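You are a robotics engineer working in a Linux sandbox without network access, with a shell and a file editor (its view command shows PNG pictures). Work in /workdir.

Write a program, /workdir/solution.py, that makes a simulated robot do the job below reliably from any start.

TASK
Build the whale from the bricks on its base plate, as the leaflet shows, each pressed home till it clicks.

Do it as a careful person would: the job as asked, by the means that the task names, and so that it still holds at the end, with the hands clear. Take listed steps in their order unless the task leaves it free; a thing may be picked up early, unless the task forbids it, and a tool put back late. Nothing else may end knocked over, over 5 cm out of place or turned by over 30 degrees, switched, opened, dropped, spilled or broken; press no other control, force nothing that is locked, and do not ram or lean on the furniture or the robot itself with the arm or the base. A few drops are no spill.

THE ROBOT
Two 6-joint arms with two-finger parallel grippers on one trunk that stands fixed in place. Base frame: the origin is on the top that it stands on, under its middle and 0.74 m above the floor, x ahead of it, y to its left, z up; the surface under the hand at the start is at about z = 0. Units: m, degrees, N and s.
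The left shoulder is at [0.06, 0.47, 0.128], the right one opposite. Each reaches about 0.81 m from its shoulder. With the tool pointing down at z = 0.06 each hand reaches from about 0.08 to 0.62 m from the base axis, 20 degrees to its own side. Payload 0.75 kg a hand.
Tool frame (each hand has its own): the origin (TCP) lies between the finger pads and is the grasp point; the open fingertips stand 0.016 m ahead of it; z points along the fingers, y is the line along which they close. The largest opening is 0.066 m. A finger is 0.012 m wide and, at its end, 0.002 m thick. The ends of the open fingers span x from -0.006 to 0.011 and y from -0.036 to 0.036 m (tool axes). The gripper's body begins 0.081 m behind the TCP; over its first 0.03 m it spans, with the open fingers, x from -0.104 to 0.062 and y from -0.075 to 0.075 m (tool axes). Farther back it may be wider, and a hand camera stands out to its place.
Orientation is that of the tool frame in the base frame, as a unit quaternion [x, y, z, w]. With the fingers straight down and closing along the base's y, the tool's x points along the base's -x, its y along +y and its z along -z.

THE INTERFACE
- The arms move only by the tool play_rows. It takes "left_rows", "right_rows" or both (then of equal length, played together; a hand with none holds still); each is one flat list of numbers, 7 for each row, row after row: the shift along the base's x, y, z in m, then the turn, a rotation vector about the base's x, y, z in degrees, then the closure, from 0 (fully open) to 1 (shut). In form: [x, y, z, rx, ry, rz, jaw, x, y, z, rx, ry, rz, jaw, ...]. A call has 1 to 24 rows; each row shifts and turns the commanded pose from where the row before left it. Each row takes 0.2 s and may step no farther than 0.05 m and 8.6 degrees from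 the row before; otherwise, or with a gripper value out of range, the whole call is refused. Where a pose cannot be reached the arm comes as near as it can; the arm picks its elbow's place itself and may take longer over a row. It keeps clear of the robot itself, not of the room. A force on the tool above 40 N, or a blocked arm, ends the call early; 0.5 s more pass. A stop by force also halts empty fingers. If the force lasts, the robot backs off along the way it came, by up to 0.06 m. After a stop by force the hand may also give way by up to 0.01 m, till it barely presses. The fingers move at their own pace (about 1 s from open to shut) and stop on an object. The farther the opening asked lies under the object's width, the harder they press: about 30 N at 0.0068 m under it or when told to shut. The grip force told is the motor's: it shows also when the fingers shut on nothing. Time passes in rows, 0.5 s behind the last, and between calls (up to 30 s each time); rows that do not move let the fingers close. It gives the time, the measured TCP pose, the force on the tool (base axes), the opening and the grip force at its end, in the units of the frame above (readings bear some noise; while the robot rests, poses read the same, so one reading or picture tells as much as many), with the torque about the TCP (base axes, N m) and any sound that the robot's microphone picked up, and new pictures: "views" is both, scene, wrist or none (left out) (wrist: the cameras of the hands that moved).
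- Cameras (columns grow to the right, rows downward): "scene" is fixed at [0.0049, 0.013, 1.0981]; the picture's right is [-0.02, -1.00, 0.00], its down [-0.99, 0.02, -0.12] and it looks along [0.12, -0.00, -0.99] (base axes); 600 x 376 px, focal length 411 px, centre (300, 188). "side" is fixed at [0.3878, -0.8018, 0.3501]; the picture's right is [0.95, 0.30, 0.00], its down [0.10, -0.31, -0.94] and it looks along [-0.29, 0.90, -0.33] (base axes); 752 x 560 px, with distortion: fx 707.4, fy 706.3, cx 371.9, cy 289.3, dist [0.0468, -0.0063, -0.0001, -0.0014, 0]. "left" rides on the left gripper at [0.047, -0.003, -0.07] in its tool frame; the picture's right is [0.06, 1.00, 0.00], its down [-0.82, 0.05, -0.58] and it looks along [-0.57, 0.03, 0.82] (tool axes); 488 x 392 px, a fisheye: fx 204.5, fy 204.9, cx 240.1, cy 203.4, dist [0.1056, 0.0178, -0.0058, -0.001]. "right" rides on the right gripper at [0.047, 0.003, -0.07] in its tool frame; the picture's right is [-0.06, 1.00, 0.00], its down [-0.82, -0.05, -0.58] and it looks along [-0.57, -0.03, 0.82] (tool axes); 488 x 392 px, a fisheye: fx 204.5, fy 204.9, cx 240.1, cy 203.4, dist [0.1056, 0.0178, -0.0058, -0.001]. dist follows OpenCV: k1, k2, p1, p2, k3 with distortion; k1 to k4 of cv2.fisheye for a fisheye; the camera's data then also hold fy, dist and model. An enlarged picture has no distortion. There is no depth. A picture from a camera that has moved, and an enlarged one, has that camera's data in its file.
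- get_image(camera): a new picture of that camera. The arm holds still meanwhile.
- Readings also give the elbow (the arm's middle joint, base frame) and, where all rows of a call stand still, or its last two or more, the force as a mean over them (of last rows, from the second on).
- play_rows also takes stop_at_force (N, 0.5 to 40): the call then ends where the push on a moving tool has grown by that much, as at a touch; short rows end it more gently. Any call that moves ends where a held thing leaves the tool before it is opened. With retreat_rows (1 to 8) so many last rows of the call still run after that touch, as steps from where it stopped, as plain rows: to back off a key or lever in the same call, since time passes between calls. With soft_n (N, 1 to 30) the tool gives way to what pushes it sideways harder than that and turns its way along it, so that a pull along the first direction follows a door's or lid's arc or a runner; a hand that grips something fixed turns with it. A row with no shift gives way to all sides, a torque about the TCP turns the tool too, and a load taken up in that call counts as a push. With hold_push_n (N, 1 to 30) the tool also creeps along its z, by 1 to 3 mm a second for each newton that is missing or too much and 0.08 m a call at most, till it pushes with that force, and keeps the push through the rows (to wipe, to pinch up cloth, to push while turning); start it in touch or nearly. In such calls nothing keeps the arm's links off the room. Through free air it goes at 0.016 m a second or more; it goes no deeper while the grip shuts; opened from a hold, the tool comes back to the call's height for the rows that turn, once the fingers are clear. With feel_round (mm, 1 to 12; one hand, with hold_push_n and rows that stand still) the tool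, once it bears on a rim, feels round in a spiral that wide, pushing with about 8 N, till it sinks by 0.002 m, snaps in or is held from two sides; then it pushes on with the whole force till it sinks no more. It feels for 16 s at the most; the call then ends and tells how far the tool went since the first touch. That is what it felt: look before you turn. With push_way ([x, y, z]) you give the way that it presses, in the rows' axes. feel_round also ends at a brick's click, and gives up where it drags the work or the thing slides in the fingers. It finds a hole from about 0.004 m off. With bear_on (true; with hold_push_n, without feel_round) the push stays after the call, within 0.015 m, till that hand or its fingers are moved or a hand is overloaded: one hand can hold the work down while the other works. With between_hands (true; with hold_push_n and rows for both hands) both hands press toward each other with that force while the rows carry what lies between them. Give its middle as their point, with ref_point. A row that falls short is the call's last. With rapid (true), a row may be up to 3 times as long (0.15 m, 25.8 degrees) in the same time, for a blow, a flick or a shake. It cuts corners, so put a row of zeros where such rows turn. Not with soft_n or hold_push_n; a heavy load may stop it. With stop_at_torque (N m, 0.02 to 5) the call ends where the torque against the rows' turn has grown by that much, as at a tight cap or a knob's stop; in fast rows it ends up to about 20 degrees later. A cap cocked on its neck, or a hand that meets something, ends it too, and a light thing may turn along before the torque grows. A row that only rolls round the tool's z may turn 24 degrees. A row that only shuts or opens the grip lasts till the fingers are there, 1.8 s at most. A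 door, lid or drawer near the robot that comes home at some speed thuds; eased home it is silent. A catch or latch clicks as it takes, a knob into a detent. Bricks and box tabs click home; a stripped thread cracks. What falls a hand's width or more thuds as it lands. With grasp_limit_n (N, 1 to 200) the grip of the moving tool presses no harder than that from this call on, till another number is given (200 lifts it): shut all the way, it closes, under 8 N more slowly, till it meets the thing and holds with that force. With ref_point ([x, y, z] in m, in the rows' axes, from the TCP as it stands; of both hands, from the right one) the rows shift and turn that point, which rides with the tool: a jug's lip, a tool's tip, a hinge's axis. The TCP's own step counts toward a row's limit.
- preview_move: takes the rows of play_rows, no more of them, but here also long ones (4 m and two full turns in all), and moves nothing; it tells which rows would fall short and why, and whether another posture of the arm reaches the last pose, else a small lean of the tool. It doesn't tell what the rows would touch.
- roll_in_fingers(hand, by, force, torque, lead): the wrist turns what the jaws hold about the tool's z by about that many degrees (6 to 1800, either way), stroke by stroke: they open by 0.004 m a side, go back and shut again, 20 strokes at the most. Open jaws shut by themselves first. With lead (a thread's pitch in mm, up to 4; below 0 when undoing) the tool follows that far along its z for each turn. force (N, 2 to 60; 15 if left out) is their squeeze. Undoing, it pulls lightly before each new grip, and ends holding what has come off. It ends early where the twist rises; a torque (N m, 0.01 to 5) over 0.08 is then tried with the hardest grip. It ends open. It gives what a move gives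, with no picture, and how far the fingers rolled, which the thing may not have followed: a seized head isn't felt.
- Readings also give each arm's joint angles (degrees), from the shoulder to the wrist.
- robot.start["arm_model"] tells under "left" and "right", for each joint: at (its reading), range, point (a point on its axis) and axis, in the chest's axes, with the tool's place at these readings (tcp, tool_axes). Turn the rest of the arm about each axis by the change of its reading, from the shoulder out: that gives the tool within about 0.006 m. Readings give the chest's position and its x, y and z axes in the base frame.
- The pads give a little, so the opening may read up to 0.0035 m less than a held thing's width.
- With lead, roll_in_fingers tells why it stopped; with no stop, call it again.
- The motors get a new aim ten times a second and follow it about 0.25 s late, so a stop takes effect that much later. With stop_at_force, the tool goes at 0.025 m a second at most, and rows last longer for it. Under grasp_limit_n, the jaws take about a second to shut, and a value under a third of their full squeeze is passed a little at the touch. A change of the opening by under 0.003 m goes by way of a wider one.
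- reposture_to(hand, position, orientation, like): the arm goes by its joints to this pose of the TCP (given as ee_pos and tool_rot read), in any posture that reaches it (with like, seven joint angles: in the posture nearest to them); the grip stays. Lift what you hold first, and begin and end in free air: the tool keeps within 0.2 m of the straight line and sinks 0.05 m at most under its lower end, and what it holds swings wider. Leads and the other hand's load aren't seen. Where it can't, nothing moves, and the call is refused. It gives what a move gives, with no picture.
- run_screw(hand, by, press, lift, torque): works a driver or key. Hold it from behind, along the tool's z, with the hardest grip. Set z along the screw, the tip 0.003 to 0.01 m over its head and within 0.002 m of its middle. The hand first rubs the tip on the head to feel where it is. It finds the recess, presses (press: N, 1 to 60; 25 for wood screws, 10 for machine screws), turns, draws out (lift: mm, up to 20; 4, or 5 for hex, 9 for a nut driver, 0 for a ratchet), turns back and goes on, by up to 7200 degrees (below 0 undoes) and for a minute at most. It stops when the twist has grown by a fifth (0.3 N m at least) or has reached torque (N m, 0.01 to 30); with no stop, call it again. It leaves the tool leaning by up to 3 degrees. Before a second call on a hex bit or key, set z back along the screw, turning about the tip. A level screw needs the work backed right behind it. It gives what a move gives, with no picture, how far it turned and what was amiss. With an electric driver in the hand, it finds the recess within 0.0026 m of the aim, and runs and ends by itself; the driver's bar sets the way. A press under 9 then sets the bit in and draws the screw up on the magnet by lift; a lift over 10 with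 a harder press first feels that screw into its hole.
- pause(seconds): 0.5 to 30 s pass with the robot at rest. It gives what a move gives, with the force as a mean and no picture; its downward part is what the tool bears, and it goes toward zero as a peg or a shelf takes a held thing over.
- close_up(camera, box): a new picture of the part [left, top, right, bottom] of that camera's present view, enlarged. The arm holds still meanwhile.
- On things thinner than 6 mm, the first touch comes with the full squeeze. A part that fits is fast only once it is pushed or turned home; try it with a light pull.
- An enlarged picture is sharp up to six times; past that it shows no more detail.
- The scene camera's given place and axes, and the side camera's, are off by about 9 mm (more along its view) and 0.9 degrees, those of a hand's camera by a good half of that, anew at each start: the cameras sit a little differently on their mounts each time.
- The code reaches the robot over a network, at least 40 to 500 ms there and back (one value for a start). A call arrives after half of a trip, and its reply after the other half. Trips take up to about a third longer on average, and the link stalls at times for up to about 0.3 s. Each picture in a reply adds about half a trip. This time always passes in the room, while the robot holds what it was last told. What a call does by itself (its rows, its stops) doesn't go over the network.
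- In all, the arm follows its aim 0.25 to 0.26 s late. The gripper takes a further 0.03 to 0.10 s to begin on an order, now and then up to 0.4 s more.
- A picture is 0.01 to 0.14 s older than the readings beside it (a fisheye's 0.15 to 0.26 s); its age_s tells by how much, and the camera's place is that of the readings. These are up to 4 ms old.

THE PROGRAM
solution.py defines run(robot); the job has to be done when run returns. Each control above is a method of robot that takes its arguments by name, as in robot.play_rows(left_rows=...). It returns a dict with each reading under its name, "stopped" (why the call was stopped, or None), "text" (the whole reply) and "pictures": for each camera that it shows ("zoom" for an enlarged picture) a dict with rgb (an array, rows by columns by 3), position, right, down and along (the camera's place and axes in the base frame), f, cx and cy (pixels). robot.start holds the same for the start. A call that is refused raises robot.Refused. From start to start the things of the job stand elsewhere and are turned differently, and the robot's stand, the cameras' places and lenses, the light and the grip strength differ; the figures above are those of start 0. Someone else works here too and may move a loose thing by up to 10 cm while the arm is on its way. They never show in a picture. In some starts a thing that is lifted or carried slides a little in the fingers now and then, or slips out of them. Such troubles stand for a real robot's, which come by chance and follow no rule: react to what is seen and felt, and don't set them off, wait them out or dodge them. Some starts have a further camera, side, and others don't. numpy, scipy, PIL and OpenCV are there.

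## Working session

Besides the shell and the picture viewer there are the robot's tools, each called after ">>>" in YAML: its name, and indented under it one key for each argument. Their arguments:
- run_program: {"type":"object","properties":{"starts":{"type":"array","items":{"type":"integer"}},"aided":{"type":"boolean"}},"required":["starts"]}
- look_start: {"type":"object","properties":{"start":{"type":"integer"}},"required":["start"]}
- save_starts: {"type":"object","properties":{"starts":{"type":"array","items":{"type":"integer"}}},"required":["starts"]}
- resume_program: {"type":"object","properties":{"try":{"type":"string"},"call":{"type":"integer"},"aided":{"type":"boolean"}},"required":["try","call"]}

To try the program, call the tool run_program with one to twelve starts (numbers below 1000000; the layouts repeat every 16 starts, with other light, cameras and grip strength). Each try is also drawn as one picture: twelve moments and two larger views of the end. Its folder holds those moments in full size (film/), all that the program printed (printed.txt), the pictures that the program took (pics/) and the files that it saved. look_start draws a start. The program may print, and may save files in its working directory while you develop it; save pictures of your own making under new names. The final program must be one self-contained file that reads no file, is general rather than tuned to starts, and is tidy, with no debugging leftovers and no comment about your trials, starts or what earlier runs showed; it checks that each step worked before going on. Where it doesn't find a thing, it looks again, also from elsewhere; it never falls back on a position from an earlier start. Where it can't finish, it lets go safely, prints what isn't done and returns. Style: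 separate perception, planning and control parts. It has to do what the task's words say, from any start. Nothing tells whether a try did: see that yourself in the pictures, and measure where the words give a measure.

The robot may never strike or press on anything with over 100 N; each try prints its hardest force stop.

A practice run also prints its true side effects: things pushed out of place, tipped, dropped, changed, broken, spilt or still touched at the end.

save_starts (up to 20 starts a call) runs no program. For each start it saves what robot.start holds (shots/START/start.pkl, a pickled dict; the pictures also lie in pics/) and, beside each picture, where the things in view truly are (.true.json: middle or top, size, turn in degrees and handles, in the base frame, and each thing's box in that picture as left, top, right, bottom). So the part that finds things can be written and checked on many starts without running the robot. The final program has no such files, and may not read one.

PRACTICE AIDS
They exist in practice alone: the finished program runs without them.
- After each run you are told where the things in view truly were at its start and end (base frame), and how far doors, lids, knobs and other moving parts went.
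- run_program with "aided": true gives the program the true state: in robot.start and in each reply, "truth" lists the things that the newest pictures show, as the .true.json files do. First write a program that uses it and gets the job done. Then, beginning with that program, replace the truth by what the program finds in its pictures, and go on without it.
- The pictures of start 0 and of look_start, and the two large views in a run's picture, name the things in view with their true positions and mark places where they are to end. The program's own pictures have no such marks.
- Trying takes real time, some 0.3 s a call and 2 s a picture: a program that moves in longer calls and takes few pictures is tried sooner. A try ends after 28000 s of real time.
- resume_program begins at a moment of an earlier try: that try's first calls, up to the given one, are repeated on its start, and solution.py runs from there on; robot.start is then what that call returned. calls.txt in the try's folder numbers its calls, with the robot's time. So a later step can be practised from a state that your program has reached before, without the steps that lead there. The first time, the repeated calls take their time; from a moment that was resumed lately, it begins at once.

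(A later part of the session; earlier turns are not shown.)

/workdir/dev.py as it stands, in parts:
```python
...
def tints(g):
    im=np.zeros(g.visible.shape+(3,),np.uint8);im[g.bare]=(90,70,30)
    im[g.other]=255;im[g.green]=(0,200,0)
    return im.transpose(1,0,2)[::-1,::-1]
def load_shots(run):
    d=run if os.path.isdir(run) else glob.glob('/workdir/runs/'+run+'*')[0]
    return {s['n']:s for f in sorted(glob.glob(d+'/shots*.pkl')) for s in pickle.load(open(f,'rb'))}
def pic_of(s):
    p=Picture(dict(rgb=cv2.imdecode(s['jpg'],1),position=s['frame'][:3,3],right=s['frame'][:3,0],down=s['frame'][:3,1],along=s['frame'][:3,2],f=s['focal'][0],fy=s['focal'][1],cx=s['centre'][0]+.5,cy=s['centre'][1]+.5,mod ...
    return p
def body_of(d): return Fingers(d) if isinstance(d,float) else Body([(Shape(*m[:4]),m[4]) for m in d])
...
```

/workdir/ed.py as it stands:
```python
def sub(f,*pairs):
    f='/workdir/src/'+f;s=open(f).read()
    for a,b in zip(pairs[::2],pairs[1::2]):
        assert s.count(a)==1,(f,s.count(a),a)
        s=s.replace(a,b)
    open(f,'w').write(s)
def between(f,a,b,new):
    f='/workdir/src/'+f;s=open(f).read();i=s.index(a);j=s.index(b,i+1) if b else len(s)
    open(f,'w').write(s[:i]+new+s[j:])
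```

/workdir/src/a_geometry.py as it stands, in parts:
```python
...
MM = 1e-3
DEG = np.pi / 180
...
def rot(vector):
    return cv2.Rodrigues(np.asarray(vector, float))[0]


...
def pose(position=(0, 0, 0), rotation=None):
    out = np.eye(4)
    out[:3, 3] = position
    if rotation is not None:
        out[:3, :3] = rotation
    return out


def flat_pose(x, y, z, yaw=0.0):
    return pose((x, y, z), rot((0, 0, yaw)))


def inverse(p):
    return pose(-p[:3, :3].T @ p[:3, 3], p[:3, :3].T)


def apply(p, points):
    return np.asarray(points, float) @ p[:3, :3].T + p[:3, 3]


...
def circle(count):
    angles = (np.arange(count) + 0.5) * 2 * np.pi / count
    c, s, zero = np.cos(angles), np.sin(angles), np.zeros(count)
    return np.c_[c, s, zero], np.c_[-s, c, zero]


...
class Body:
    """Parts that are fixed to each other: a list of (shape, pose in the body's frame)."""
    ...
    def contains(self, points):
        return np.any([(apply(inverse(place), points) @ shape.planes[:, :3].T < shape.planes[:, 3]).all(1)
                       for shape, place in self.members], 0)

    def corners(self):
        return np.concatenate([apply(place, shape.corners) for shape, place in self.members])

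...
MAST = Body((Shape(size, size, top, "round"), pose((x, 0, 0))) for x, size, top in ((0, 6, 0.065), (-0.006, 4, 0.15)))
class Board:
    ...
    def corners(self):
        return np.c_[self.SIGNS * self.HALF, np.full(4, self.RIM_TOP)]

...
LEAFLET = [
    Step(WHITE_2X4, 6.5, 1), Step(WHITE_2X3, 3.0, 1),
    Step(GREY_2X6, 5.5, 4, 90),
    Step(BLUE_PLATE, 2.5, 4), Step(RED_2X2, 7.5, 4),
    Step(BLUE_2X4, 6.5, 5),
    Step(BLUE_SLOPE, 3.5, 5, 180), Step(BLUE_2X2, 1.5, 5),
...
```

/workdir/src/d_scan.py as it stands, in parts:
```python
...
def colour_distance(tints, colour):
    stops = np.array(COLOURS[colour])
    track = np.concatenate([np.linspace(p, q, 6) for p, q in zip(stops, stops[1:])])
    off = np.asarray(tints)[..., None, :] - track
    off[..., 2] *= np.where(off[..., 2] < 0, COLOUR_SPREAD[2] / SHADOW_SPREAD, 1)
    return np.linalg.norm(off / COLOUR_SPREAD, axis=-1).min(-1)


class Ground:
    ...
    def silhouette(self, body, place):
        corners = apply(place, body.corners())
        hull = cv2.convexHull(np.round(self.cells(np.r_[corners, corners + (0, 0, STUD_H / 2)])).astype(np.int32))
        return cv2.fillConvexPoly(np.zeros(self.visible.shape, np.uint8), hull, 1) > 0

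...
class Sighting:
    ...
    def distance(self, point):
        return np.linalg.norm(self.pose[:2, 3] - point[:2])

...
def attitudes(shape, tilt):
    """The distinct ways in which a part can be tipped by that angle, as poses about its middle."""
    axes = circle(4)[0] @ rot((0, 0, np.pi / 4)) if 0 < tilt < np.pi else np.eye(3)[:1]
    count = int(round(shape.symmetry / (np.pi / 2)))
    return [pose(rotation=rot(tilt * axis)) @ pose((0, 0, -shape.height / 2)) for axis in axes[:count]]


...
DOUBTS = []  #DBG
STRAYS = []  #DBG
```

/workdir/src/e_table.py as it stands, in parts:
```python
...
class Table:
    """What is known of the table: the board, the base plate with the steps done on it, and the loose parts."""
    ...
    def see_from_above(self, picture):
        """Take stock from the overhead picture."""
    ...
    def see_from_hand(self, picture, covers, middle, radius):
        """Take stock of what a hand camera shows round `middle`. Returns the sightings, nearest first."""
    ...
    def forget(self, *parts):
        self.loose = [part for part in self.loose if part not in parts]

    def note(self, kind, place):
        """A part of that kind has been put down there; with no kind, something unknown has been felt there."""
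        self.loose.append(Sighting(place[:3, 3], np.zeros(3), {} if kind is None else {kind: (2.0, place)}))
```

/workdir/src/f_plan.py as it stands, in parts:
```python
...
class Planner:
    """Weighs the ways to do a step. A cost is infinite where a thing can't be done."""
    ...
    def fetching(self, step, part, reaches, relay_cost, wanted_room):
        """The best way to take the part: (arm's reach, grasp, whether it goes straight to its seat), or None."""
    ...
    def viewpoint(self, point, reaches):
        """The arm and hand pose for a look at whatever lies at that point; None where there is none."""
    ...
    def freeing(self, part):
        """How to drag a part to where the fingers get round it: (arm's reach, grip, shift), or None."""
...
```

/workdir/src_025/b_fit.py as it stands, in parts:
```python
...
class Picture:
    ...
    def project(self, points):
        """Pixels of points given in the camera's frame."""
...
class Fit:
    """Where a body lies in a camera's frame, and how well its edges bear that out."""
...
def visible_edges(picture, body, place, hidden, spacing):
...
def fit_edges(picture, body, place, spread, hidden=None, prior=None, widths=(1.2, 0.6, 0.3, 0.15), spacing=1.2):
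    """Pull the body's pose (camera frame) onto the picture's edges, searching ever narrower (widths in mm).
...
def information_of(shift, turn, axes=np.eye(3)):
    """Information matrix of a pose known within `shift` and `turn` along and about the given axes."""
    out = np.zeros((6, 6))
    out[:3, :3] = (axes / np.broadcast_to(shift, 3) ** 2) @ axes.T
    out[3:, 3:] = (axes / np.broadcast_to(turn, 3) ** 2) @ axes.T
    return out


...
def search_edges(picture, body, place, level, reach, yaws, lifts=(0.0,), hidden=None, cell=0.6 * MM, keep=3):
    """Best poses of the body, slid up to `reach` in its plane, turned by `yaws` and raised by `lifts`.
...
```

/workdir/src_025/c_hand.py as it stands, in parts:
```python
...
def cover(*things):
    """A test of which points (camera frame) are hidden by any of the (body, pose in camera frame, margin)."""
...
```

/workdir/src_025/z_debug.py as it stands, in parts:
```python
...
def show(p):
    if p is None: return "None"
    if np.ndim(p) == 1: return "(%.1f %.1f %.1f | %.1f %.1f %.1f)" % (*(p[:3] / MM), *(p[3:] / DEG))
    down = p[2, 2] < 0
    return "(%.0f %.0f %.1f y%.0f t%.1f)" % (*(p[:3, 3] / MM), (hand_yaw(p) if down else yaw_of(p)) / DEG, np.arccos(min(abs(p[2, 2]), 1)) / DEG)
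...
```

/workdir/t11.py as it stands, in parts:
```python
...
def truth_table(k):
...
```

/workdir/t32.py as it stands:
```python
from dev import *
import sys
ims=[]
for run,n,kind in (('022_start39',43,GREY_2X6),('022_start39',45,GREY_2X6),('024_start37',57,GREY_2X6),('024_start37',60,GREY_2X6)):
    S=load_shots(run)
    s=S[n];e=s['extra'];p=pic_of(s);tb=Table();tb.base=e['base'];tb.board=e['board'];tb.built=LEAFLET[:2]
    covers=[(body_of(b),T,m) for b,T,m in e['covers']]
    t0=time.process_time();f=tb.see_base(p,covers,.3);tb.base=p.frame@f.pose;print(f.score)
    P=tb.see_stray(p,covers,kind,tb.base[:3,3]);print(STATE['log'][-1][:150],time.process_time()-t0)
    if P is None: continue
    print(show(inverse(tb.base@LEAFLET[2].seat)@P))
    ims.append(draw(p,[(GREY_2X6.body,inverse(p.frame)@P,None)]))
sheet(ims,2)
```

```bash
cd /workdir && cat src/f_plan.py
```

```text
# =============================================================================
# Planning: what is in the way
# =============================================================================

LOOSE_TOP = Board.FLOOR + BRICK_H + STUD_H
HEADROOM = 14 * MM
MOST_LEAN = 27 * DEG
EYE = np.array([47, 0, -86]) * MM


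def hand_down(x, y, z, yaw):
    """Fingertip pose with the fingers straight down; at yaw 0 they close along y, the camera on the -x side."""
    return flat_pose(x, y, z, yaw) @ pose(rotation=np.diag([-1.0, 1.0, -1.0]))


def hand_yaw(tips):
    return np.arctan2(-tips[0, 1], tips[1, 1])


def lean_of(tips):
    """How the hand is turned from upright, as a rotation vector in its own axes."""
    return rotvec(hand_down(0, 0, 0, hand_yaw(tips))[:3, :3].T @ tips[:3, :3])


def raised(place, height):
    return pose((0, 0, height)) @ place


def hand_points(opening):
    """Points on the outside of the hand, in the fingertips' frame."""
    half = [(x, opening / 2 + TIP_THICK + TAPER_OUT * h, -h)
            for h in np.array([0, 3, 6, 10, 15, 22, 32, 45, 60]) * MM
            for x in (-TIP_HALF - TAPER_FAR * h, 0, TIP_HALF + TAPER_NEAR * h)]
    half += [(x, min(opening / 2, PITCH + 3 * MM), 0) for x in (-TIP_HALF, TIP_HALF)]
    half += [(0.062, 0.02, -0.074), (0.035, 0.02, -0.074), (0.062, 0.03, -0.097), (0.025, 0.075, -0.097),
             (-0.025, 0.075, -0.097), (0.0, 0.075, -0.097), (-0.04, 0.045, -0.097), (-0.07, 0.027, -0.097),
             (-0.104, 0.025, -0.097), (-0.104, 0.0, -0.097)]
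    return np.r_[half, np.multiply(half, (1, -1, 1))]


class Obstacles:
    """Upright boxes with rounded corners that stand on the table: (pose, half sizes, corner radius, top)."""

    def __init__(self, boxes):
        places, halves, radii, tops = zip(*boxes)
        self.back = np.array([inverse(upright(place))[:2] for place in places])
        self.half, self.radius, self.top = np.array(halves), np.array(radii), np.array(tops)

    def gaps(self, points):
        """Sideways distance of each point from each box."""
        beyond = np.abs(np.einsum("nij,...j->...ni", self.back[..., :2], points[..., :2]) + self.back[..., 3])
        beyond -= self.half
        return np.linalg.norm(np.maximum(beyond, 0), axis=-1) + np.minimum(beyond.max(-1), 0) - self.radius

    def room(self, points):
        """The least clearance of a set of points; height above a box counts for more than distance from it."""
        return np.maximum(self.gaps(points), 3 * (points[..., 2:] - self.top)).min((-1, -2))

    def lift_over(self, points, margin):
        """How far a set of points has to rise to pass over all boxes that are nearer than the margin."""
        return np.where(self.gaps(points) < margin, self.top - points[..., 2:], -1.0).max((-1, -2))


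def part_box(shape, place):
    radius = shape.half[0] if shape.form == "round" else 0.0
    return place, shape.half - radius, radius, place[2, 3] + shape.height + STUD_H


def assembly_boxes(table):
    return [part_box(shape, table.base @ seat) for shape, seat in table.assembly.members]


def low_obstacles(table, reaches, apart_from=None):
    """The whale, the loose parts, the board's rim and the feet of the arms."""
    boxes = [] if isinstance(apart_from, Body) else assembly_boxes(table)
    for part in table.loose:
        if part is not apart_from:
            shape = part.kind.shape if part.known else BLUE_2X2.shape
            boxes.append(part_box(shape, table.standing(part.pose)))
    for axis, sign in itertools.product((0, 1), (-1, 1)):
        middle, half = np.zeros(3), Board.HALF.copy()
        middle[axis], half[axis] = sign * (half[axis] - Board.RIM_WIDTH / 2), Board.RIM_WIDTH / 2
        boxes.append((table.board @ pose(middle), half, 0.0, Board.RIM_TOP))
    return Obstacles(boxes + [(pose(reach.shoulder), (0, 0), 0.1, 0.015) for reach in reaches])


def tall_obstacles(table, reaches):
    """The leaflet, which leans back behind the board, the robot's mast and the columns of its arms."""
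    boxes = [(pose((x, 0, 0)), (0, 0), radius, top) for x, radius, top in (
        (0, 0.048, 0.065), (0, 0.032, 0.11), (-0.008, 0.023, 0.135), (-0.02, 0.023, 0.17), (-0.06, 0.045, 1.0))]
    boxes += [(pose(reach.shoulder), (0, 0), radius, top) for reach in reaches
              for radius, top in ((0.062, 0.075), (0.048, 0.18))]
    for top in np.arange(0.02, 0.29, 0.02):
        front = Board.HALF[1] + 14 * MM + 0.5 * (top - 0.01)
        boxes.append((table.board @ pose((0, front + 0.1, 0)), (0.26, 0.1), 0.0, top))
    return Obstacles(boxes)


class Reach:
    """Where an arm can hold its hand upright."""

    MOST_TWIST = 163 * DEG
    NEAREST = 0.125
    TWISTS, NEAREST_LOW = np.array([0, 45, 130, 180]) * DEG, np.array([138, 177, 177, 158]) * MM

    def __init__(self, chain):
        self.shoulder = chain.shoulder
        wrist = chain.points[4]
        self.length = np.linalg.norm(chain.points[2] - self.shoulder) + np.linalg.norm(wrist - chain.points[2])
        self.hand = np.linalg.norm(chain.tool[:3, 3] - wrist) + TIP_AHEAD
        self.caution = 0.0

    def bearing(self, point):
        return np.arctan2(point[..., 1] - self.shoulder[1], point[..., 0] - self.shoulder[0])

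    def spare(self, point):
        """How much farther the arm could stretch with the fingertips at that point; below 0 where it can't."""
        radius = np.linalg.norm((point - self.shoulder)[..., :2], axis=-1)
        farthest = np.sqrt(np.maximum(self.length ** 2 - (point[..., 2] + self.hand - self.shoulder[2]) ** 2, 0))
        outwards = self.bearing(point) * np.sign(self.shoulder[1])
        return np.where((radius < self.NEAREST) | (outwards < -135 * DEG) | (outwards > 50 * DEG), -1.0, farthest - radius)

    def under_wrist(self, tips):
        """Where the fingertips would be if the hand were set upright about its wrist."""
        return tips[..., :3, 3] - self.hand * (tips[..., :3, 2] + (0, 0, 1))

    def twist(self, tips):
        return wrap(hand_yaw(tips) - self.bearing(tips[:3, 3]))

    def leeway(self, tips):
        """How much nearer to the arm's own column a low hand could come; how near depends on the wrist's twist."""
        body, wrist = np.linalg.norm((apply(tips, [(0, 0, -0.09), (0, 0, -self.hand)]) - self.shoulder)[:, :2], axis=1)
        nearest = np.interp(abs(self.twist(tips)), self.TWISTS, self.NEAREST_LOW)
        return min(body - nearest, wrist - self.NEAREST_LOW[0]) - self.caution

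    def towards(self, point, spare):
        """The point, or the nearest one to it that the arm reaches with so much to spare."""
        short = spare - self.spare(point)
        return point - unit((point - self.shoulder) * (1, 1, 0)) * short if 0 < short < 1 else point


# =============================================================================
# Planning: grasps, places to put a part down, and routes
# =============================================================================

class Grasp:
    """A way to take a part: the fingertips' pose in its frame. Only a plain grasp serves to seat the part."""

    OPENINGS = np.array([46, 42, 38]) * MM

    def __init__(self, tips, oddities):
        self.tips, self.oddities, self.plain = tips, oddities, oddities == 0
        self.opening = self.OPENINGS[0]

    def fit_in(self, place, obstacles):
        """Choose the opening that leaves most room on both sides of the fingers, and return that room."""
        rooms = [min(obstacles.room(apply(place @ self.tips, hand_points(opening))), opening / 2 - PITCH)
                 for opening in self.OPENINGS]
        self.opening = self.OPENINGS[np.argmax(rooms)]
        return max(rooms)


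def grasps_of(shape, plain_only=False):
    """Plain grasps go across the part's middle. The odd ones lean, or sit off the middle, high up, askew or lengthwise."""
    low = 2.8 * MM
    level = shape.height - 11 * MM if shape.height > PLATE_H else low
    ways = [(0, level, 0, 0)]
    if shape.height > PLATE_H:
        ways.append((-7 * MM * (shape.form == "slope"), shape.height - 4 * MM, 0, 1))
    if shape.columns > 2:
        ways += [(sign * (shape.half[0] - 12 * MM), level, 0, 1) for sign in (-1, 1)]
    elif shape.form == "slope":
        ways.append((0, low, 90, 2))
    else:
        ways += [(x, z, 90, odd) for x, z, _, odd in ways]
    if shape.form == "round":
        ways += [(x, z, turn + skew, odd + 1) for x, z, turn, odd in ways for skew in (22.5, 45, 67.5)]
    grasps = []
    for (x, z, turn, odd), back, lean in itertools.product(ways, (0, 180), (0, -20, 20)):
        if not (plain_only and (odd or lean)):
            tips = hand_down(x, 0, z + 0.7 * MM * (lean != 0), (turn + back) * DEG)
            grasps.append(Grasp(tips @ pose(rotation=rot((0, lean * DEG, 0))), odd + 2 * (lean != 0)))
    return grasps


def touches_of(shape):
    """Where shut fingertips can drag a part: amid its studs or, oddly, on a corner stud or leaning."""
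    spots = [((shape.studs[:, 0].mean() + PITCH / 2 * (shape.columns % 2), 0, shape.height), 0)]
    ends = np.abs(shape.studs[:, 0])
    spots += [((*stud, shape.height + STUD_H), 3) for stud in shape.studs[ends > ends.max() - MM]]
    return [Grasp(hand_down(*spot, turn * DEG) @ pose(rotation=rot((0, lean, 0))), odd + (lean != 0))
            for (spot, odd), turn, lean in itertools.product(spots, range(0, 360, 30), (0, -MOST_LEAN, MOST_LEAN))]


def rescue_grasps(shape, place):
    """Grasps for a part that lies awry at `place`: across its width, with the hand no more than a little tilted."""
    grasps = []
    for axis in (0, 1) if shape.columns == 2 else (1,):
        middle = apply(place, (0, 0, SLOPE_LIP / 2 if shape.form == "slope" and axis == 0 else shape.height / 2))
        for across, lean, depth in itertools.product((place[:3, axis], -place[:3, axis]), (0, -12, 12, -25, 25), (-4, 0, 4)):
            roll = np.arcsin(across[2])
            if abs(roll) < 50 * DEG:
                turn = rot((-np.clip(roll, -MOST_LEAN, MOST_LEAN), 0, 0)) @ rot((0, lean * DEG, 0))
                tips = hand_down(*middle, np.arctan2(-across[0], across[1])) @ pose(turn[:, 2] * depth * MM, turn)
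                grip = inverse(place) @ tips
                grasps.append(Grasp(grip, 1 + 6 * np.arccos(np.clip(-grip[2, 2], -1, 1)) + (depth < 0) + 6 * abs(roll)))
    return grasps


def laying(shape, held):
    """The fingertips' pose over a spot on the floor that lays a held part there, as upright as the hand may lean."""
    grip = inverse(held)
    excess = max(np.arccos(np.clip(-grip[2, 2], -1, 1)) - MOST_LEAN, 0)
    rest = pose(rotation=rot(excess * unit(np.cross(grip[:3, 2], (0, 0, -1)))))
    lowest = np.r_[apply(rest, shape.corners), apply(rest @ grip, hand_points(2 * PITCH))][:, 2].min()
    return raised(rest @ grip, -lowest)


def free_shifts(shape, place, obstacles, lengths, margin):
    """The shifts of these lengths by which a thing can slide from its place without meeting anything."""
    feet, shares = apply(place, ring_round(shape)), np.linspace(0.2, 1, 5)[:, None, None]
    return [length * way for length in lengths for way in circle(12)[0]
            if obstacles.room(feet + shares * length * way).min() > margin]


def want_of(amount, enough):
    """A cost that rises from 0 to 1 as an amount falls from enough to nothing."""
    return np.maximum(1 - amount / enough, 0) ** 2


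class Planner:
    """Weighs the ways to do a step. A cost is infinite where a thing can't be done."""

    LEAST_ROOM = 2.0 * MM
    MOST_STRAIN = 1.6
    HOVER = 35 * MM

    def __init__(self, table, reaches):
        self.table, self.reaches = table, reaches
        self.low, self.tall = low_obstacles(table, reaches), tall_obstacles(table, reaches)

    def strain(self, reach, tips):
        """The cost of working with the hand there: for a stretched, folded or twisted arm and tall things close by."""
        spare, leeway = reach.spare(reach.under_wrist(raised(tips, 25 * MM))), reach.leeway(tips)
        twist = abs(reach.twist(tips))
        if spare < 3 * MM or leeway < 0 or twist > reach.MOST_TWIST:
            return np.inf
        room = self.tall.room(apply(tips, hand_points(Grasp.OPENINGS[0])))
        if room < 2 * MM:
            return np.inf
        return (3 * want_of(spare, 55 * MM) + 3 * want_of(leeway, 20 * MM) + 1.5 * want_of(room, 30 * MM)
                + 0.1 * twist + want_of(reach.MOST_TWIST - twist, 13 * DEG))

    def attainable(self, reach, tips):
        """Whether the hand can get there at all, without the margins that a plan keeps."""
        return (reach.spare(reach.under_wrist(raised(tips, 10 * MM))) > 0
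                and abs(reach.twist(tips)) < reach.MOST_TWIST + 6 * DEG
                and self.tall.room(apply(tips, hand_points(2 * PITCH))) > 0)

    def seating(self, reach, step, grip):
        """The cost of seating a part that is held at `grip` (fingertips in its frame), and the seat's best turn."""
        options = []
        for turn in np.arange(0, 2 * np.pi - 1e-3, step.kind.shape.symmetry):
            seat = step.seat @ flat_pose(0, 0, 0, turn)
            if abs((inverse(step.seat) @ seat @ grip)[1, 1]) > 0.9:
                options.append((self.strain(reach, self.table.base @ seat @ grip), seat))
        return min(options, key=lambda option: option[0], default=(np.inf, step.seat))

    def best_seater(self, step):
        """The least cost of seating the step's part, with the arm and the grip that have it."""
        grips = [grasp.tips for grasp in grasps_of(step.kind.shape, plain_only=True)]
        return min(((self.seating(reach, step, grip)[0], reach, grip) for reach in self.reaches for grip in grips),
                   key=lambda option: option[0])

    def taking(self, reach, grasp, place, obstacles, wanted_room=LEAST_ROOM):
        cost = self.strain(reach, place @ grasp.tips)
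        if cost == np.inf:
            return cost
        room = grasp.fit_in(place, obstacles)
        return cost + 2 * want_of(room, 6 * MM) if room >= wanted_room else np.inf

    def fetching(self, step, part, reaches, relay_cost, wanted_room):
        """The best way to take the part: (arm's reach, grasp, whether it goes straight to its seat), or None."""
        obstacles = low_obstacles(self.table, self.reaches, part)
        place = self.table.standing(part.pose)
        by_relay = relay_cost + self.best_seater(step)[0]
        best, best_cost = None, np.inf
        for reach in reaches:
            for grasp in grasps_of(step.kind.shape):
                direct = self.seating(reach, step, grasp.tips)[0] if grasp.plain else np.inf
                cost = min(direct, by_relay + 0.3 * grasp.oddities)
                cost += self.taking(reach, grasp, place, obstacles, wanted_room)
                if cost < best_cost:
                    best, best_cost = (reach, grasp, direct <= by_relay), cost
        return best

    def rescuing(self, shape, place):
        """The best way to take a part that lies awry: (arm's reach, grasp), or None."""
        floor = floor_at(self.table.board, place[:3, 3])
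        options = [(self.taking(reach, grasp, place, self.low, 0.5 * MM) + 0.5 * grasp.oddities, reach, grasp)
                   for grasp in rescue_grasps(shape, place) for reach in self.reaches
                   if apply(place @ grasp.tips, hand_points(grasp.opening))[:, 2].min() > floor + MM]
        cost, *way = min(options, key=lambda option: option[0], default=(np.inf,))
        return way if cost < np.inf else None

    def viewpoint(self, point, reaches):
        """The arm and hand pose for a look at whatever lies at that point; None where there is none."""
        options = []
        for reach, yaw in itertools.product(reaches, np.arange(-180, 180, 45) * DEG):
            for back in (0.0, 0.04, 0.08):
                at = np.r_[point[:2] - back * np.array([np.cos(yaw), np.sin(yaw)]), LOOSE_TOP + self.HOVER]
                tips = hand_down(*reach.towards(at, 15 * MM), yaw)
                screened = MAST.hides(apply(tips, EYE), point + circle(8)[0] * PITCH + (0, 0, PLATE_H)).mean()
                cost = self.strain(reach, tips) + 30 * np.linalg.norm((tips[:3, 3] - point)[:2]) + 10 * screened
                options.append((cost, reach, tips))
        cost, reach, tips = min(options, key=lambda option: option[0])
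        return (reach, tips) if cost < np.inf else (None, None)

    def room_for(self, shape, place, grip):
        """The clearance round a part that is put down there, and round the fingers that let go of it."""
        return self.low.room(np.r_[apply(place, ring_round(shape)), apply(place @ grip, hand_points(44 * MM))])

    def free_spot(self, step, grip, giver, taker, origin):
        """Where the giver can put down a part that it holds at `grip` so that the taker can take it to its seat."""
        shape = step.kind.shape
        spots = np.array([(x, y, 0.0) for x in np.arange(0.04, 0.5, 0.012) for y in np.arange(-0.4, 0.41, 0.012)])
        spare = np.minimum(*(reach.spare(spots + (0, 0, 0.04)) for reach in (giver, taker)))
        room = np.minimum(self.low.room(spots[:, None]), self.tall.room(spots[:, None] + (0, 0, 0.1)) - 0.05)
        folded = np.linalg.norm((spots - taker.shoulder)[:, :2], axis=1) - taker.NEAREST_LOW.max()
        rough = (3 * want_of(spare, 55 * MM) + 3 * want_of(folded, 30 * MM) + 6 * want_of(room, shape.half[0] + 22 * MM)
                 + np.linalg.norm((spots - origin)[:, :2], axis=1))
        rough[(spare < 3 * MM) | (room < PITCH + 4 * MM)] = np.inf
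        grasps = [grasp for grasp in grasps_of(shape, True) if self.seating(taker, step, grasp.tips)[0] < np.inf]
        best, best_cost = None, np.inf
        for index in np.argsort(rough)[:60:2]:
            for yaw in np.arange(0, 360, 30) * DEG:
                place = self.table.standing(flat_pose(*spots[index], yaw))
                room = self.room_for(shape, place, grip)
                cost = 0.3 * rough[index] + self.strain(giver, place @ grip) + 6 * want_of(room, 18 * MM)
                if room > 4 * MM and cost < best_cost:
                    cost += min((self.taking(taker, grasp, place, self.low) for grasp in grasps), default=0.0)
                    if cost < best_cost:
                        best, best_cost = place, cost
        return best

    def better_place_for_base(self, steps, allowed):
        """A shift of the base plate that brings the seats of these steps into easier reach, or None."""
        def cost_at(shift):
            table = copy.copy(self.table)
            table.base = pose(shift) @ table.base
            planner = Planner(table, self.reaches)
            return max(min(planner.best_seater(step)[0], 10) for step in steps) + 10 * np.linalg.norm(shift)

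        cost = cost_at(np.zeros(3))
        if cost < self.MOST_STRAIN:
            return None
        others = low_obstacles(self.table, self.reaches, self.table.assembly)
        shifts = free_shifts(BASE_PLATE.shape, self.table.base, others, np.arange(15 * MM, allowed + MM, 15 * MM), 3 * MM)
        best = min(shifts, key=cost_at, default=None)
        return best if best is not None and cost_at(best) < cost - 0.3 else None

    def dragging(self, place, touches, shift):
        """How to drag the thing at `place` by the shift with shut fingertips: the cost, the arm and the best grip."""
        options = [(np.inf, None, None)]
        for touch in touches:
            tips = place @ touch.tips
            lead = tips[:3, 3] - place[:3, 3]
            if self.low.room(apply(raised(tips, STUD_H + 4 * MM), hand_points(0.0))) > 8 * MM:
                cost = 30 * abs(np.cross(unit(shift), lead)[2]) - 10 * lead @ unit(shift) + 0.5 * touch.oddities
                options += [(cost + self.strain(reach, tips) + self.strain(reach, pose(shift) @ tips), reach, touch.tips)
                            for reach in self.reaches]
        return min(options, key=lambda option: option[0])

    def dragging_base(self, shift):
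        touches = [Grasp(hand_down(column * PITCH, row * PITCH, PLATE_H, turn * np.pi / 2), 0)
                   for column, row, turn in itertools.product(range(-4, 5), range(-2, 3), range(4))]
        return self.dragging(self.table.base, touches, shift)[1:]

    def freeing(self, part):
        """How to drag a part to where the fingers get round it: (arm's reach, grip, shift), or None."""
        shape, place = part.kind.shape, self.table.standing(part.pose)
        others, grasps = low_obstacles(self.table, self.reaches, part), grasps_of(shape, plain_only=True)
        touches = [touch for touch in touches_of(shape)
                   if min(self.strain(reach, place @ touch.tips) for reach in self.reaches) < np.inf]
        best, best_cost = None, np.inf
        for shift in free_shifts(shape, place, others, np.array([25, 50, 80]) * MM, 0.0):
            cost = 10 * np.linalg.norm(shift) + min(self.taking(reach, grasp, pose(shift) @ place, others, 4 * MM)
                                                    for reach in self.reaches for grasp in grasps)
            if cost < best_cost:
                strain, reach, grip = self.dragging(place, touches, shift)
                if cost + strain < best_cost:
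                    best, best_cost = (reach, grip, shift), cost + strain
        return best

    def route(self, reach, start, goal, points):
        """Fingertip poses from start to goal, above all that is low and clear of all that is tall.

        `points` outline the hand and its load in the fingertips' frame.
        """
        ends = start[:3, 3], goal[:3, 3]
        twists = reach.twist(start), reach.twist(goal)
        whale = Obstacles(assembly_boxes(self.table))
        vias = [np.mean(ends, 0)] + [np.array([x, y, 0]) for x in np.arange(0.12, 0.4, 0.06)
                                     for y in reach.shoulder[1] * np.arange(0, 0.9, 0.125)]
        best, best_cost = None, np.inf
        for via in vias:
            marks = np.r_[0, np.cumsum([np.linalg.norm((via - end)[:2]) for end in ends])] + (0, 1e-6, 2e-6)
            if marks[-1] > best_cost:
                continue
            count = int(max(marks[-1] / 0.025, abs(twists[1] - twists[0]) / (6 * DEG))) + 2
            way = np.linspace(0, marks[-1], count)
            path = np.array([np.interp(way, marks, values) for values in zip(ends[0], via, ends[1])]).T
            yaws = reach.bearing(path) + np.linspace(*twists, count)
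            leans = np.linspace(lean_of(start), lean_of(goal), count)
            places = np.array([hand_down(x, y, 0, yaw) @ pose(rotation=rot(lean))
                               for (x, y, _), yaw, lean in zip(path, yaws, leans)])
            swept = np.array([apply(place, points) for place in places])
            needed = np.maximum(whale.lift_over(swept, 12 * MM), LOOSE_TOP - swept[..., 2].min(1)) + HEADROOM
            needed = (needed - np.maximum(np.abs(way[:, None] - way) - 0.02, 0)).max(1)
            places[:, 2, 3] = heights = np.maximum(needed, np.linspace(ends[0][2], ends[1][2], count))
            room = self.tall.room(swept + heights[:, None, None] * (0, 0, 1))
            wanted = np.minimum(30 * MM, np.minimum(room[0] + way / 2, room[-1] + way[::-1] / 2))
            cost = (marks[-1] + np.abs(np.diff(heights)).sum() + 20 * np.maximum(wanted - room, 0).max()
                    + 30 * np.maximum(2 * MM - reach.spare(reach.under_wrist(places)), 0).max())
            if cost < best_cost:
                best, best_cost = list(places), cost
        return best + [goal]
```

```bash
cd /workdir && export OMP_NUM_THREADS=1; python3 t39.py 028_start79:57 028_start65 025_start62 024_start37:17 >/dev/null 2>&1; sed -n '/^def attitudes/,/^def find_stray/p' src/d_scan.py; grep -n "FAIR_FIT =" src/*.py
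```

```text
def attitudes(shape, tilt):
    """The distinct ways in which a part can be tipped by that angle, as poses about its middle."""
    axes = circle(4)[0] @ rot((0, 0, np.pi / 4)) if 0 < tilt < np.pi else np.eye(3)[:1]
    count = int(round(shape.symmetry / (np.pi / 2)))
    return [pose(rotation=rot(tilt * axis)) @ pose((0, 0, -shape.height / 2)) for axis in axes[:count]]


def find_stray(ground, kind, middles, covers, whale):
src/d_scan.py:10:FAIR_FIT = 0.42
```

View /workdir/v/l.png

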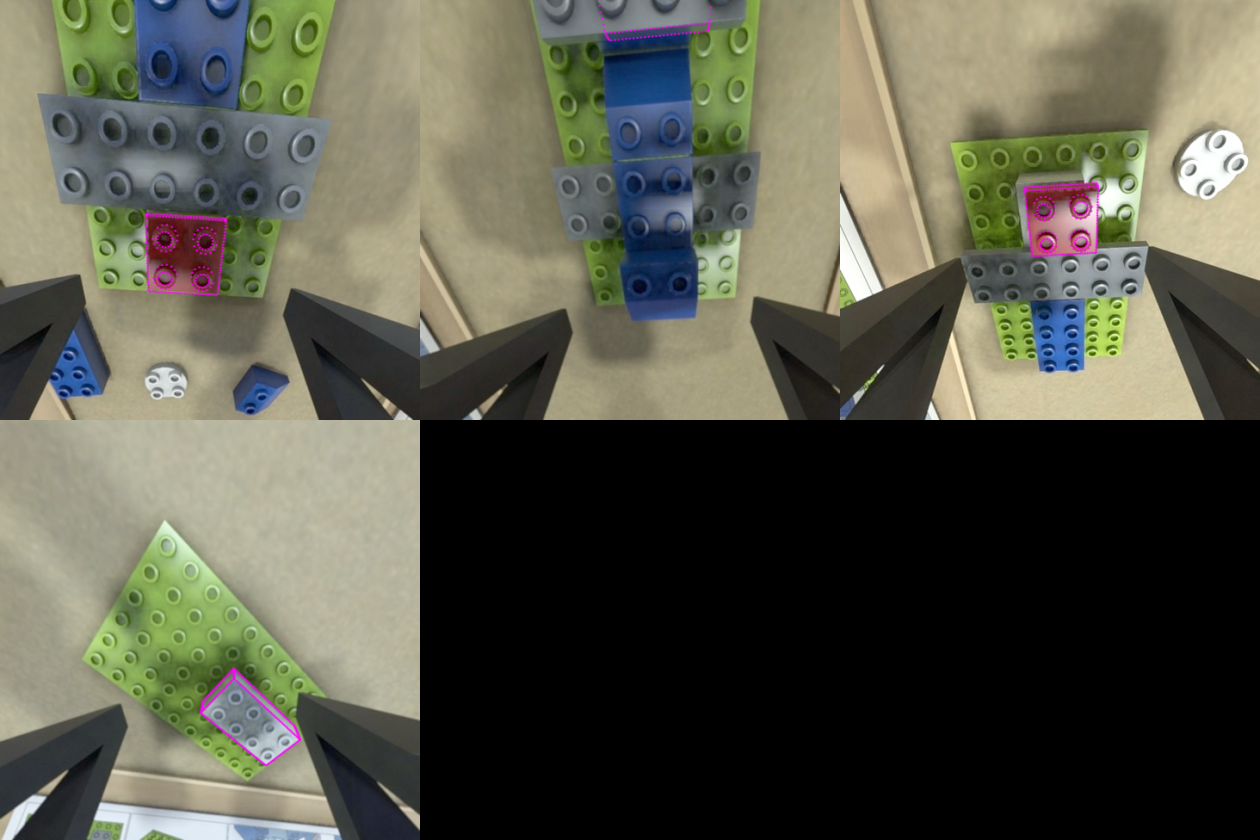

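```bash
cd /workdir && cat > e5.py <<'E'
from ed import *
between('d_scan.py','def attitudes(shape, tilt):','DOUBTS = []','''def attitudes(shape, tilt):
    """The distinct ways in which a part can be tipped by that angle, as poses about its middle."""
    axes = circle(4)[0] @ rot((0, 0, np.pi / 4)) if tilt else np.eye(3)[:1]
    count = int(round(shape.symmetry / (np.pi / 2)))
    return [pose(rotation=rot(tilt * axis)) @ pose((0, 0, -shape.height / 2)) for axis in axes[:count]]


def find_stray(ground, kind, middles, covers, whale):
    """The fit of a part that has fallen and lies anyhow, with its middle near one of the given points.

    `whale` is the body and pose of what is built: the part can't lie inside it, nor where it is to be seen.
    """
    picture, shape = ground.picture, kind.shape
    covered, hidden = cover(*covers), cover(*covers, (*whale, 1.0 * MM))
    core = 0.5 * (shape.corners + shape.corners.mean(0)) * (1, 1, 0) + (0, 0, shape.height / 2)

    def doubts(fit):
        patch = ground.silhouette(kind.body, picture.frame @ fit.pose) & ground.visible
        whole = len(visible_edges(picture, kind.body, fit.pose, None, 1.2 * MM)[0])
        framed = picture.contains(picture.project(apply(fit.pose, shape.corners))).mean() > 0.7
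        inside = whale[0].contains(apply(inverse(whale[1]) @ fit.pose, core)).any()
        if fit.count < max(0.55 * whole, 60) or not patch.any() or not framed or inside:
            return 1.0
        under = cover((kind.body, fit.pose, -1.5 * MM))
        shown = fit_edges(picture, *whale, information_of(0.2 * MM, 0.1 * DEG),
                          lambda points: covered(points) | ~under(points), widths=(0.3,))
        off_colour = colour_distance(np.median(ground.tints[patch], 0), kind.colour)
        tipped = np.clip(0.85 - (picture.frame @ fit.pose)[2, 2], 0, None)
        DOUBTS.append((round(fit.score, 2), round(shown.score, 2), shown.count, round(off_colour, 1)))  #DBG
        return (0.5 * max(0.7 - ground.other[patch].mean(), 0) + 0.1 * max(off_colour - 3, 0)
                + max(shown.score - 0.35, 0) * min(shown.count / 60, 1.5) + 0.2 * tipped)

    step, spread, best = min(12 * DEG, 4 * MM / shape.half[0]), information_of(8 * MM, 10 * DEG), Fit(np.eye(4))
    for tilts in ((0,), (20,), (40, 90), (65,)):
        starts = []
        for tilt, middle in itertools.product(np.array(tilts) * DEG, middles):
            yaws = np.arange(0, (2 * np.pi if tilt else shape.symmetry) - 1e-3, step)
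            for attitude in attitudes(shape, tilt):
                body = Body([(shape, attitude)])
                found = search_edges(picture, body, inverse(picture.frame) @ pose(middle), 0.7 * body.corners()[:, 2].max(),
                                     15 * MM, yaws, cell=1.1 * MM, keep=2)
                starts += [(score, place @ attitude) for score, place in found]
        for _, start in sorted(starts, key=lambda item: -item[0])[:30]:
            fit = fit_edges(picture, kind.body, start, spread, hidden, widths=(1.5, 1.0, 0.6, 0.3))
            if fit.score > best.score:
                fit.score -= doubts(fit)
                best = max(best, fit, key=lambda item: item.score)
        STRAYS.append((tilts, round(float(best.score), 2), best.count))  #DBG
        if best.score > 0.53:
            break
    return best
''')
E
python3 e5.py; export OMP_NUM_THREADS=1; (python3 t39.py 028_start79:57 028_start65 024_start37:17:58:60 2>&1 | grep -v "^     \[" | cut -c1-200) & (python3 t32.py 2>&1 | cut -c1-200 > /tmp/t32.txt); wait; cat /tmp/t32.txt
```

```text
028_start79 57 red 2x2 plate stray 0.57 (266 61 36.7 y-8 t4.1) 16 [((0,), 0.57, 256)] 
    in seat frame (2 1 3.1 y90 t4.1)
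028_start65 111 blue sloped brick stray 0.68 (322 -48 61.5 y88 t0.2) 14 [((0,), 0.68, 252)] 
    in seat frame (2 -0 2.3 y-0 t0.2)
024_start37 17 white 2x4 brick stray 0.54 (402 -98 20.5 y56 t0.8) 9 [((0,), 0.54, 483)] 
    in seat frame (-2 2 6.1 y0 t0.8)
024_start37 58 grey 2x6 plate stray 0.44 (98 -166 11.2 y77 t64.6) 2 [((0,), 0.05, 647), ((20,), 0.05, 647), ((40, 90), 0.15, 548), ((65,), 0.44, 246)] 
    in seat frame (218 206 -22.4 y-70 t64.6)
024_start37 60 grey 2x6 plate stray 0.39 (394 -109 39.8 y147 t2.0) 17 [((0,), 0.39, 649), ((20,), 0.39, 649), ((40, 90), 0.39, 649), ((65,), 0.39, 649)] 
0.4197577977022678
    0 stray 0.70 (311 -30 36.4 y13 t0.6) 17 [((0,), 0.7, 552)] 12.252039891999999
(-0 0 2.7 y-180 t0.3)
0.5059324508611127
    0 stray 0.65 (310 -29 36.1 y13 t0.5) 17 [((0,), 0.65, 648)] 8.619655889
(-0 0 2.8 y180 t0.5)
0.40560843373720484
    0 stray 0.57 (396 -111 37.9 y147 t0.1) 17 [((0,), 0.57, 553)] 12.351051046000002
(-1 -3 3.8 y-0 t0.4)
0.42925308506856275
    0 stray 0.39 (394 -109 39.7 y147 t2.0) 17 [((0,), 0.39, 649), ((20,), 0.39, 649), ((40, 90), 0.39, 649), ((65,), 0.39, 649)] 79.36812990899999
```

```bash
cd /workdir && export OMP_NUM_THREADS=1; (python3 t11.py > /tmp/t11.txt 2>&1 &) ; cat > t40.py <<'E'
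from dev import *
import t11
S=load_shots('028_start69')
print([(n,s['tag']) for n,s in S.items() if s['tag'] in('scene','scan') and n>45])
tb,R=t11.truth_table(69%16)
for n in (50,70,72):
    s=S[n];e=s['extra'];p=pic_of(s);t=Table();t.built=LEAFLET[:e['built']]
    if s['tag']=='scene':
        t.base=S[50]['extra'].get('base');t.see_from_above(p)
    else:
        t.base,t.board=e['base'],e['board']
        t.see_from_hand(p,[(body_of(b),T,m) for b,T,m in e['covers']]+[(MAST,inverse(p.frame),6*MM)],e['middle'],e['radius'])
    print(n,s['tag'],[x for x in t.loose if x.distance(np.array([.05,0,0]))<.12])
red=[p for p in tb.loose if p.kind is LEAFLET[4].kind][0];tb.forget(red)
tb.note(LEAFLET[4].kind,flat_pose(.052,-.006,0,113*DEG));red=tb.loose[-1]
P=Planner(tb,R);t0=time.time()
print('fetch',P.fetching(LEAFLET[4],red,R,1.3,.002))
w=P.freeing(red);print('free',w and (R.index(w[0]),show(red.pose@w[1]),w[2]),time.time()-t0)
r,tips=P.viewpoint(red.pose[:3,3],R);print('view',r and R.index(r),show(tips))
E
python3 t40.py 2>&1 | cut -c1-400; grep -n "MAST" src/*.py | cut -c1-170
```

```text
[(50, 'scan'), (51, 'scene'), (52, 'scan'), (53, 'scene'), (54, 'scan'), (55, 'scan'), (56, 'scan'), (57, 'scan'), (58, 'scan'), (59, 'scan'), (60, 'scan'), (61, 'scan'), (62, 'scene'), (63, 'scan'), (64, 'scan'), (65, 'scan'), (66, 'scan'), (67, 'scan'), (68, 'scan'), (69, 'scan'), (70, 'scan'), (71, 'scan'), (72, 'scene'), (73, 'scan'), (74, 'scan'), (75, 'scan'), (76, 'scan'), (77, 'scan'), (78
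50 scan []
70 scan [~red 2x2 plate 1.20 (62 -1 -3.1 y22 t0.4)]
72 scene []
fetch None
free (0, '(62 -10 10.6 y-7 t27.0)', array([ 0.08, -0.02,  0.  ])) 0.7799410820007324
view 0 (80 22 66.4 y-135 t0.0)
src/a_geometry.py:239:MAST = Body((Shape(size, size, top, "round"), pose((x, 0, 0))) for x, size, top in ((0, 6, 0.065), (-0.006, 4, 0.15)))
src/e_table.py:39:        covers = [(MAST, inverse(picture.frame), 6 * MM)]
src/f_plan.py:315:                screened = MAST.hides(apply(tips, EYE), point + circle(8)[0] * PITCH + (0, 0, PLATE_H)).mean()
src/g_arm.py:234:            covers.append((MAST, inverse(self.camera), 4 * MM))
```

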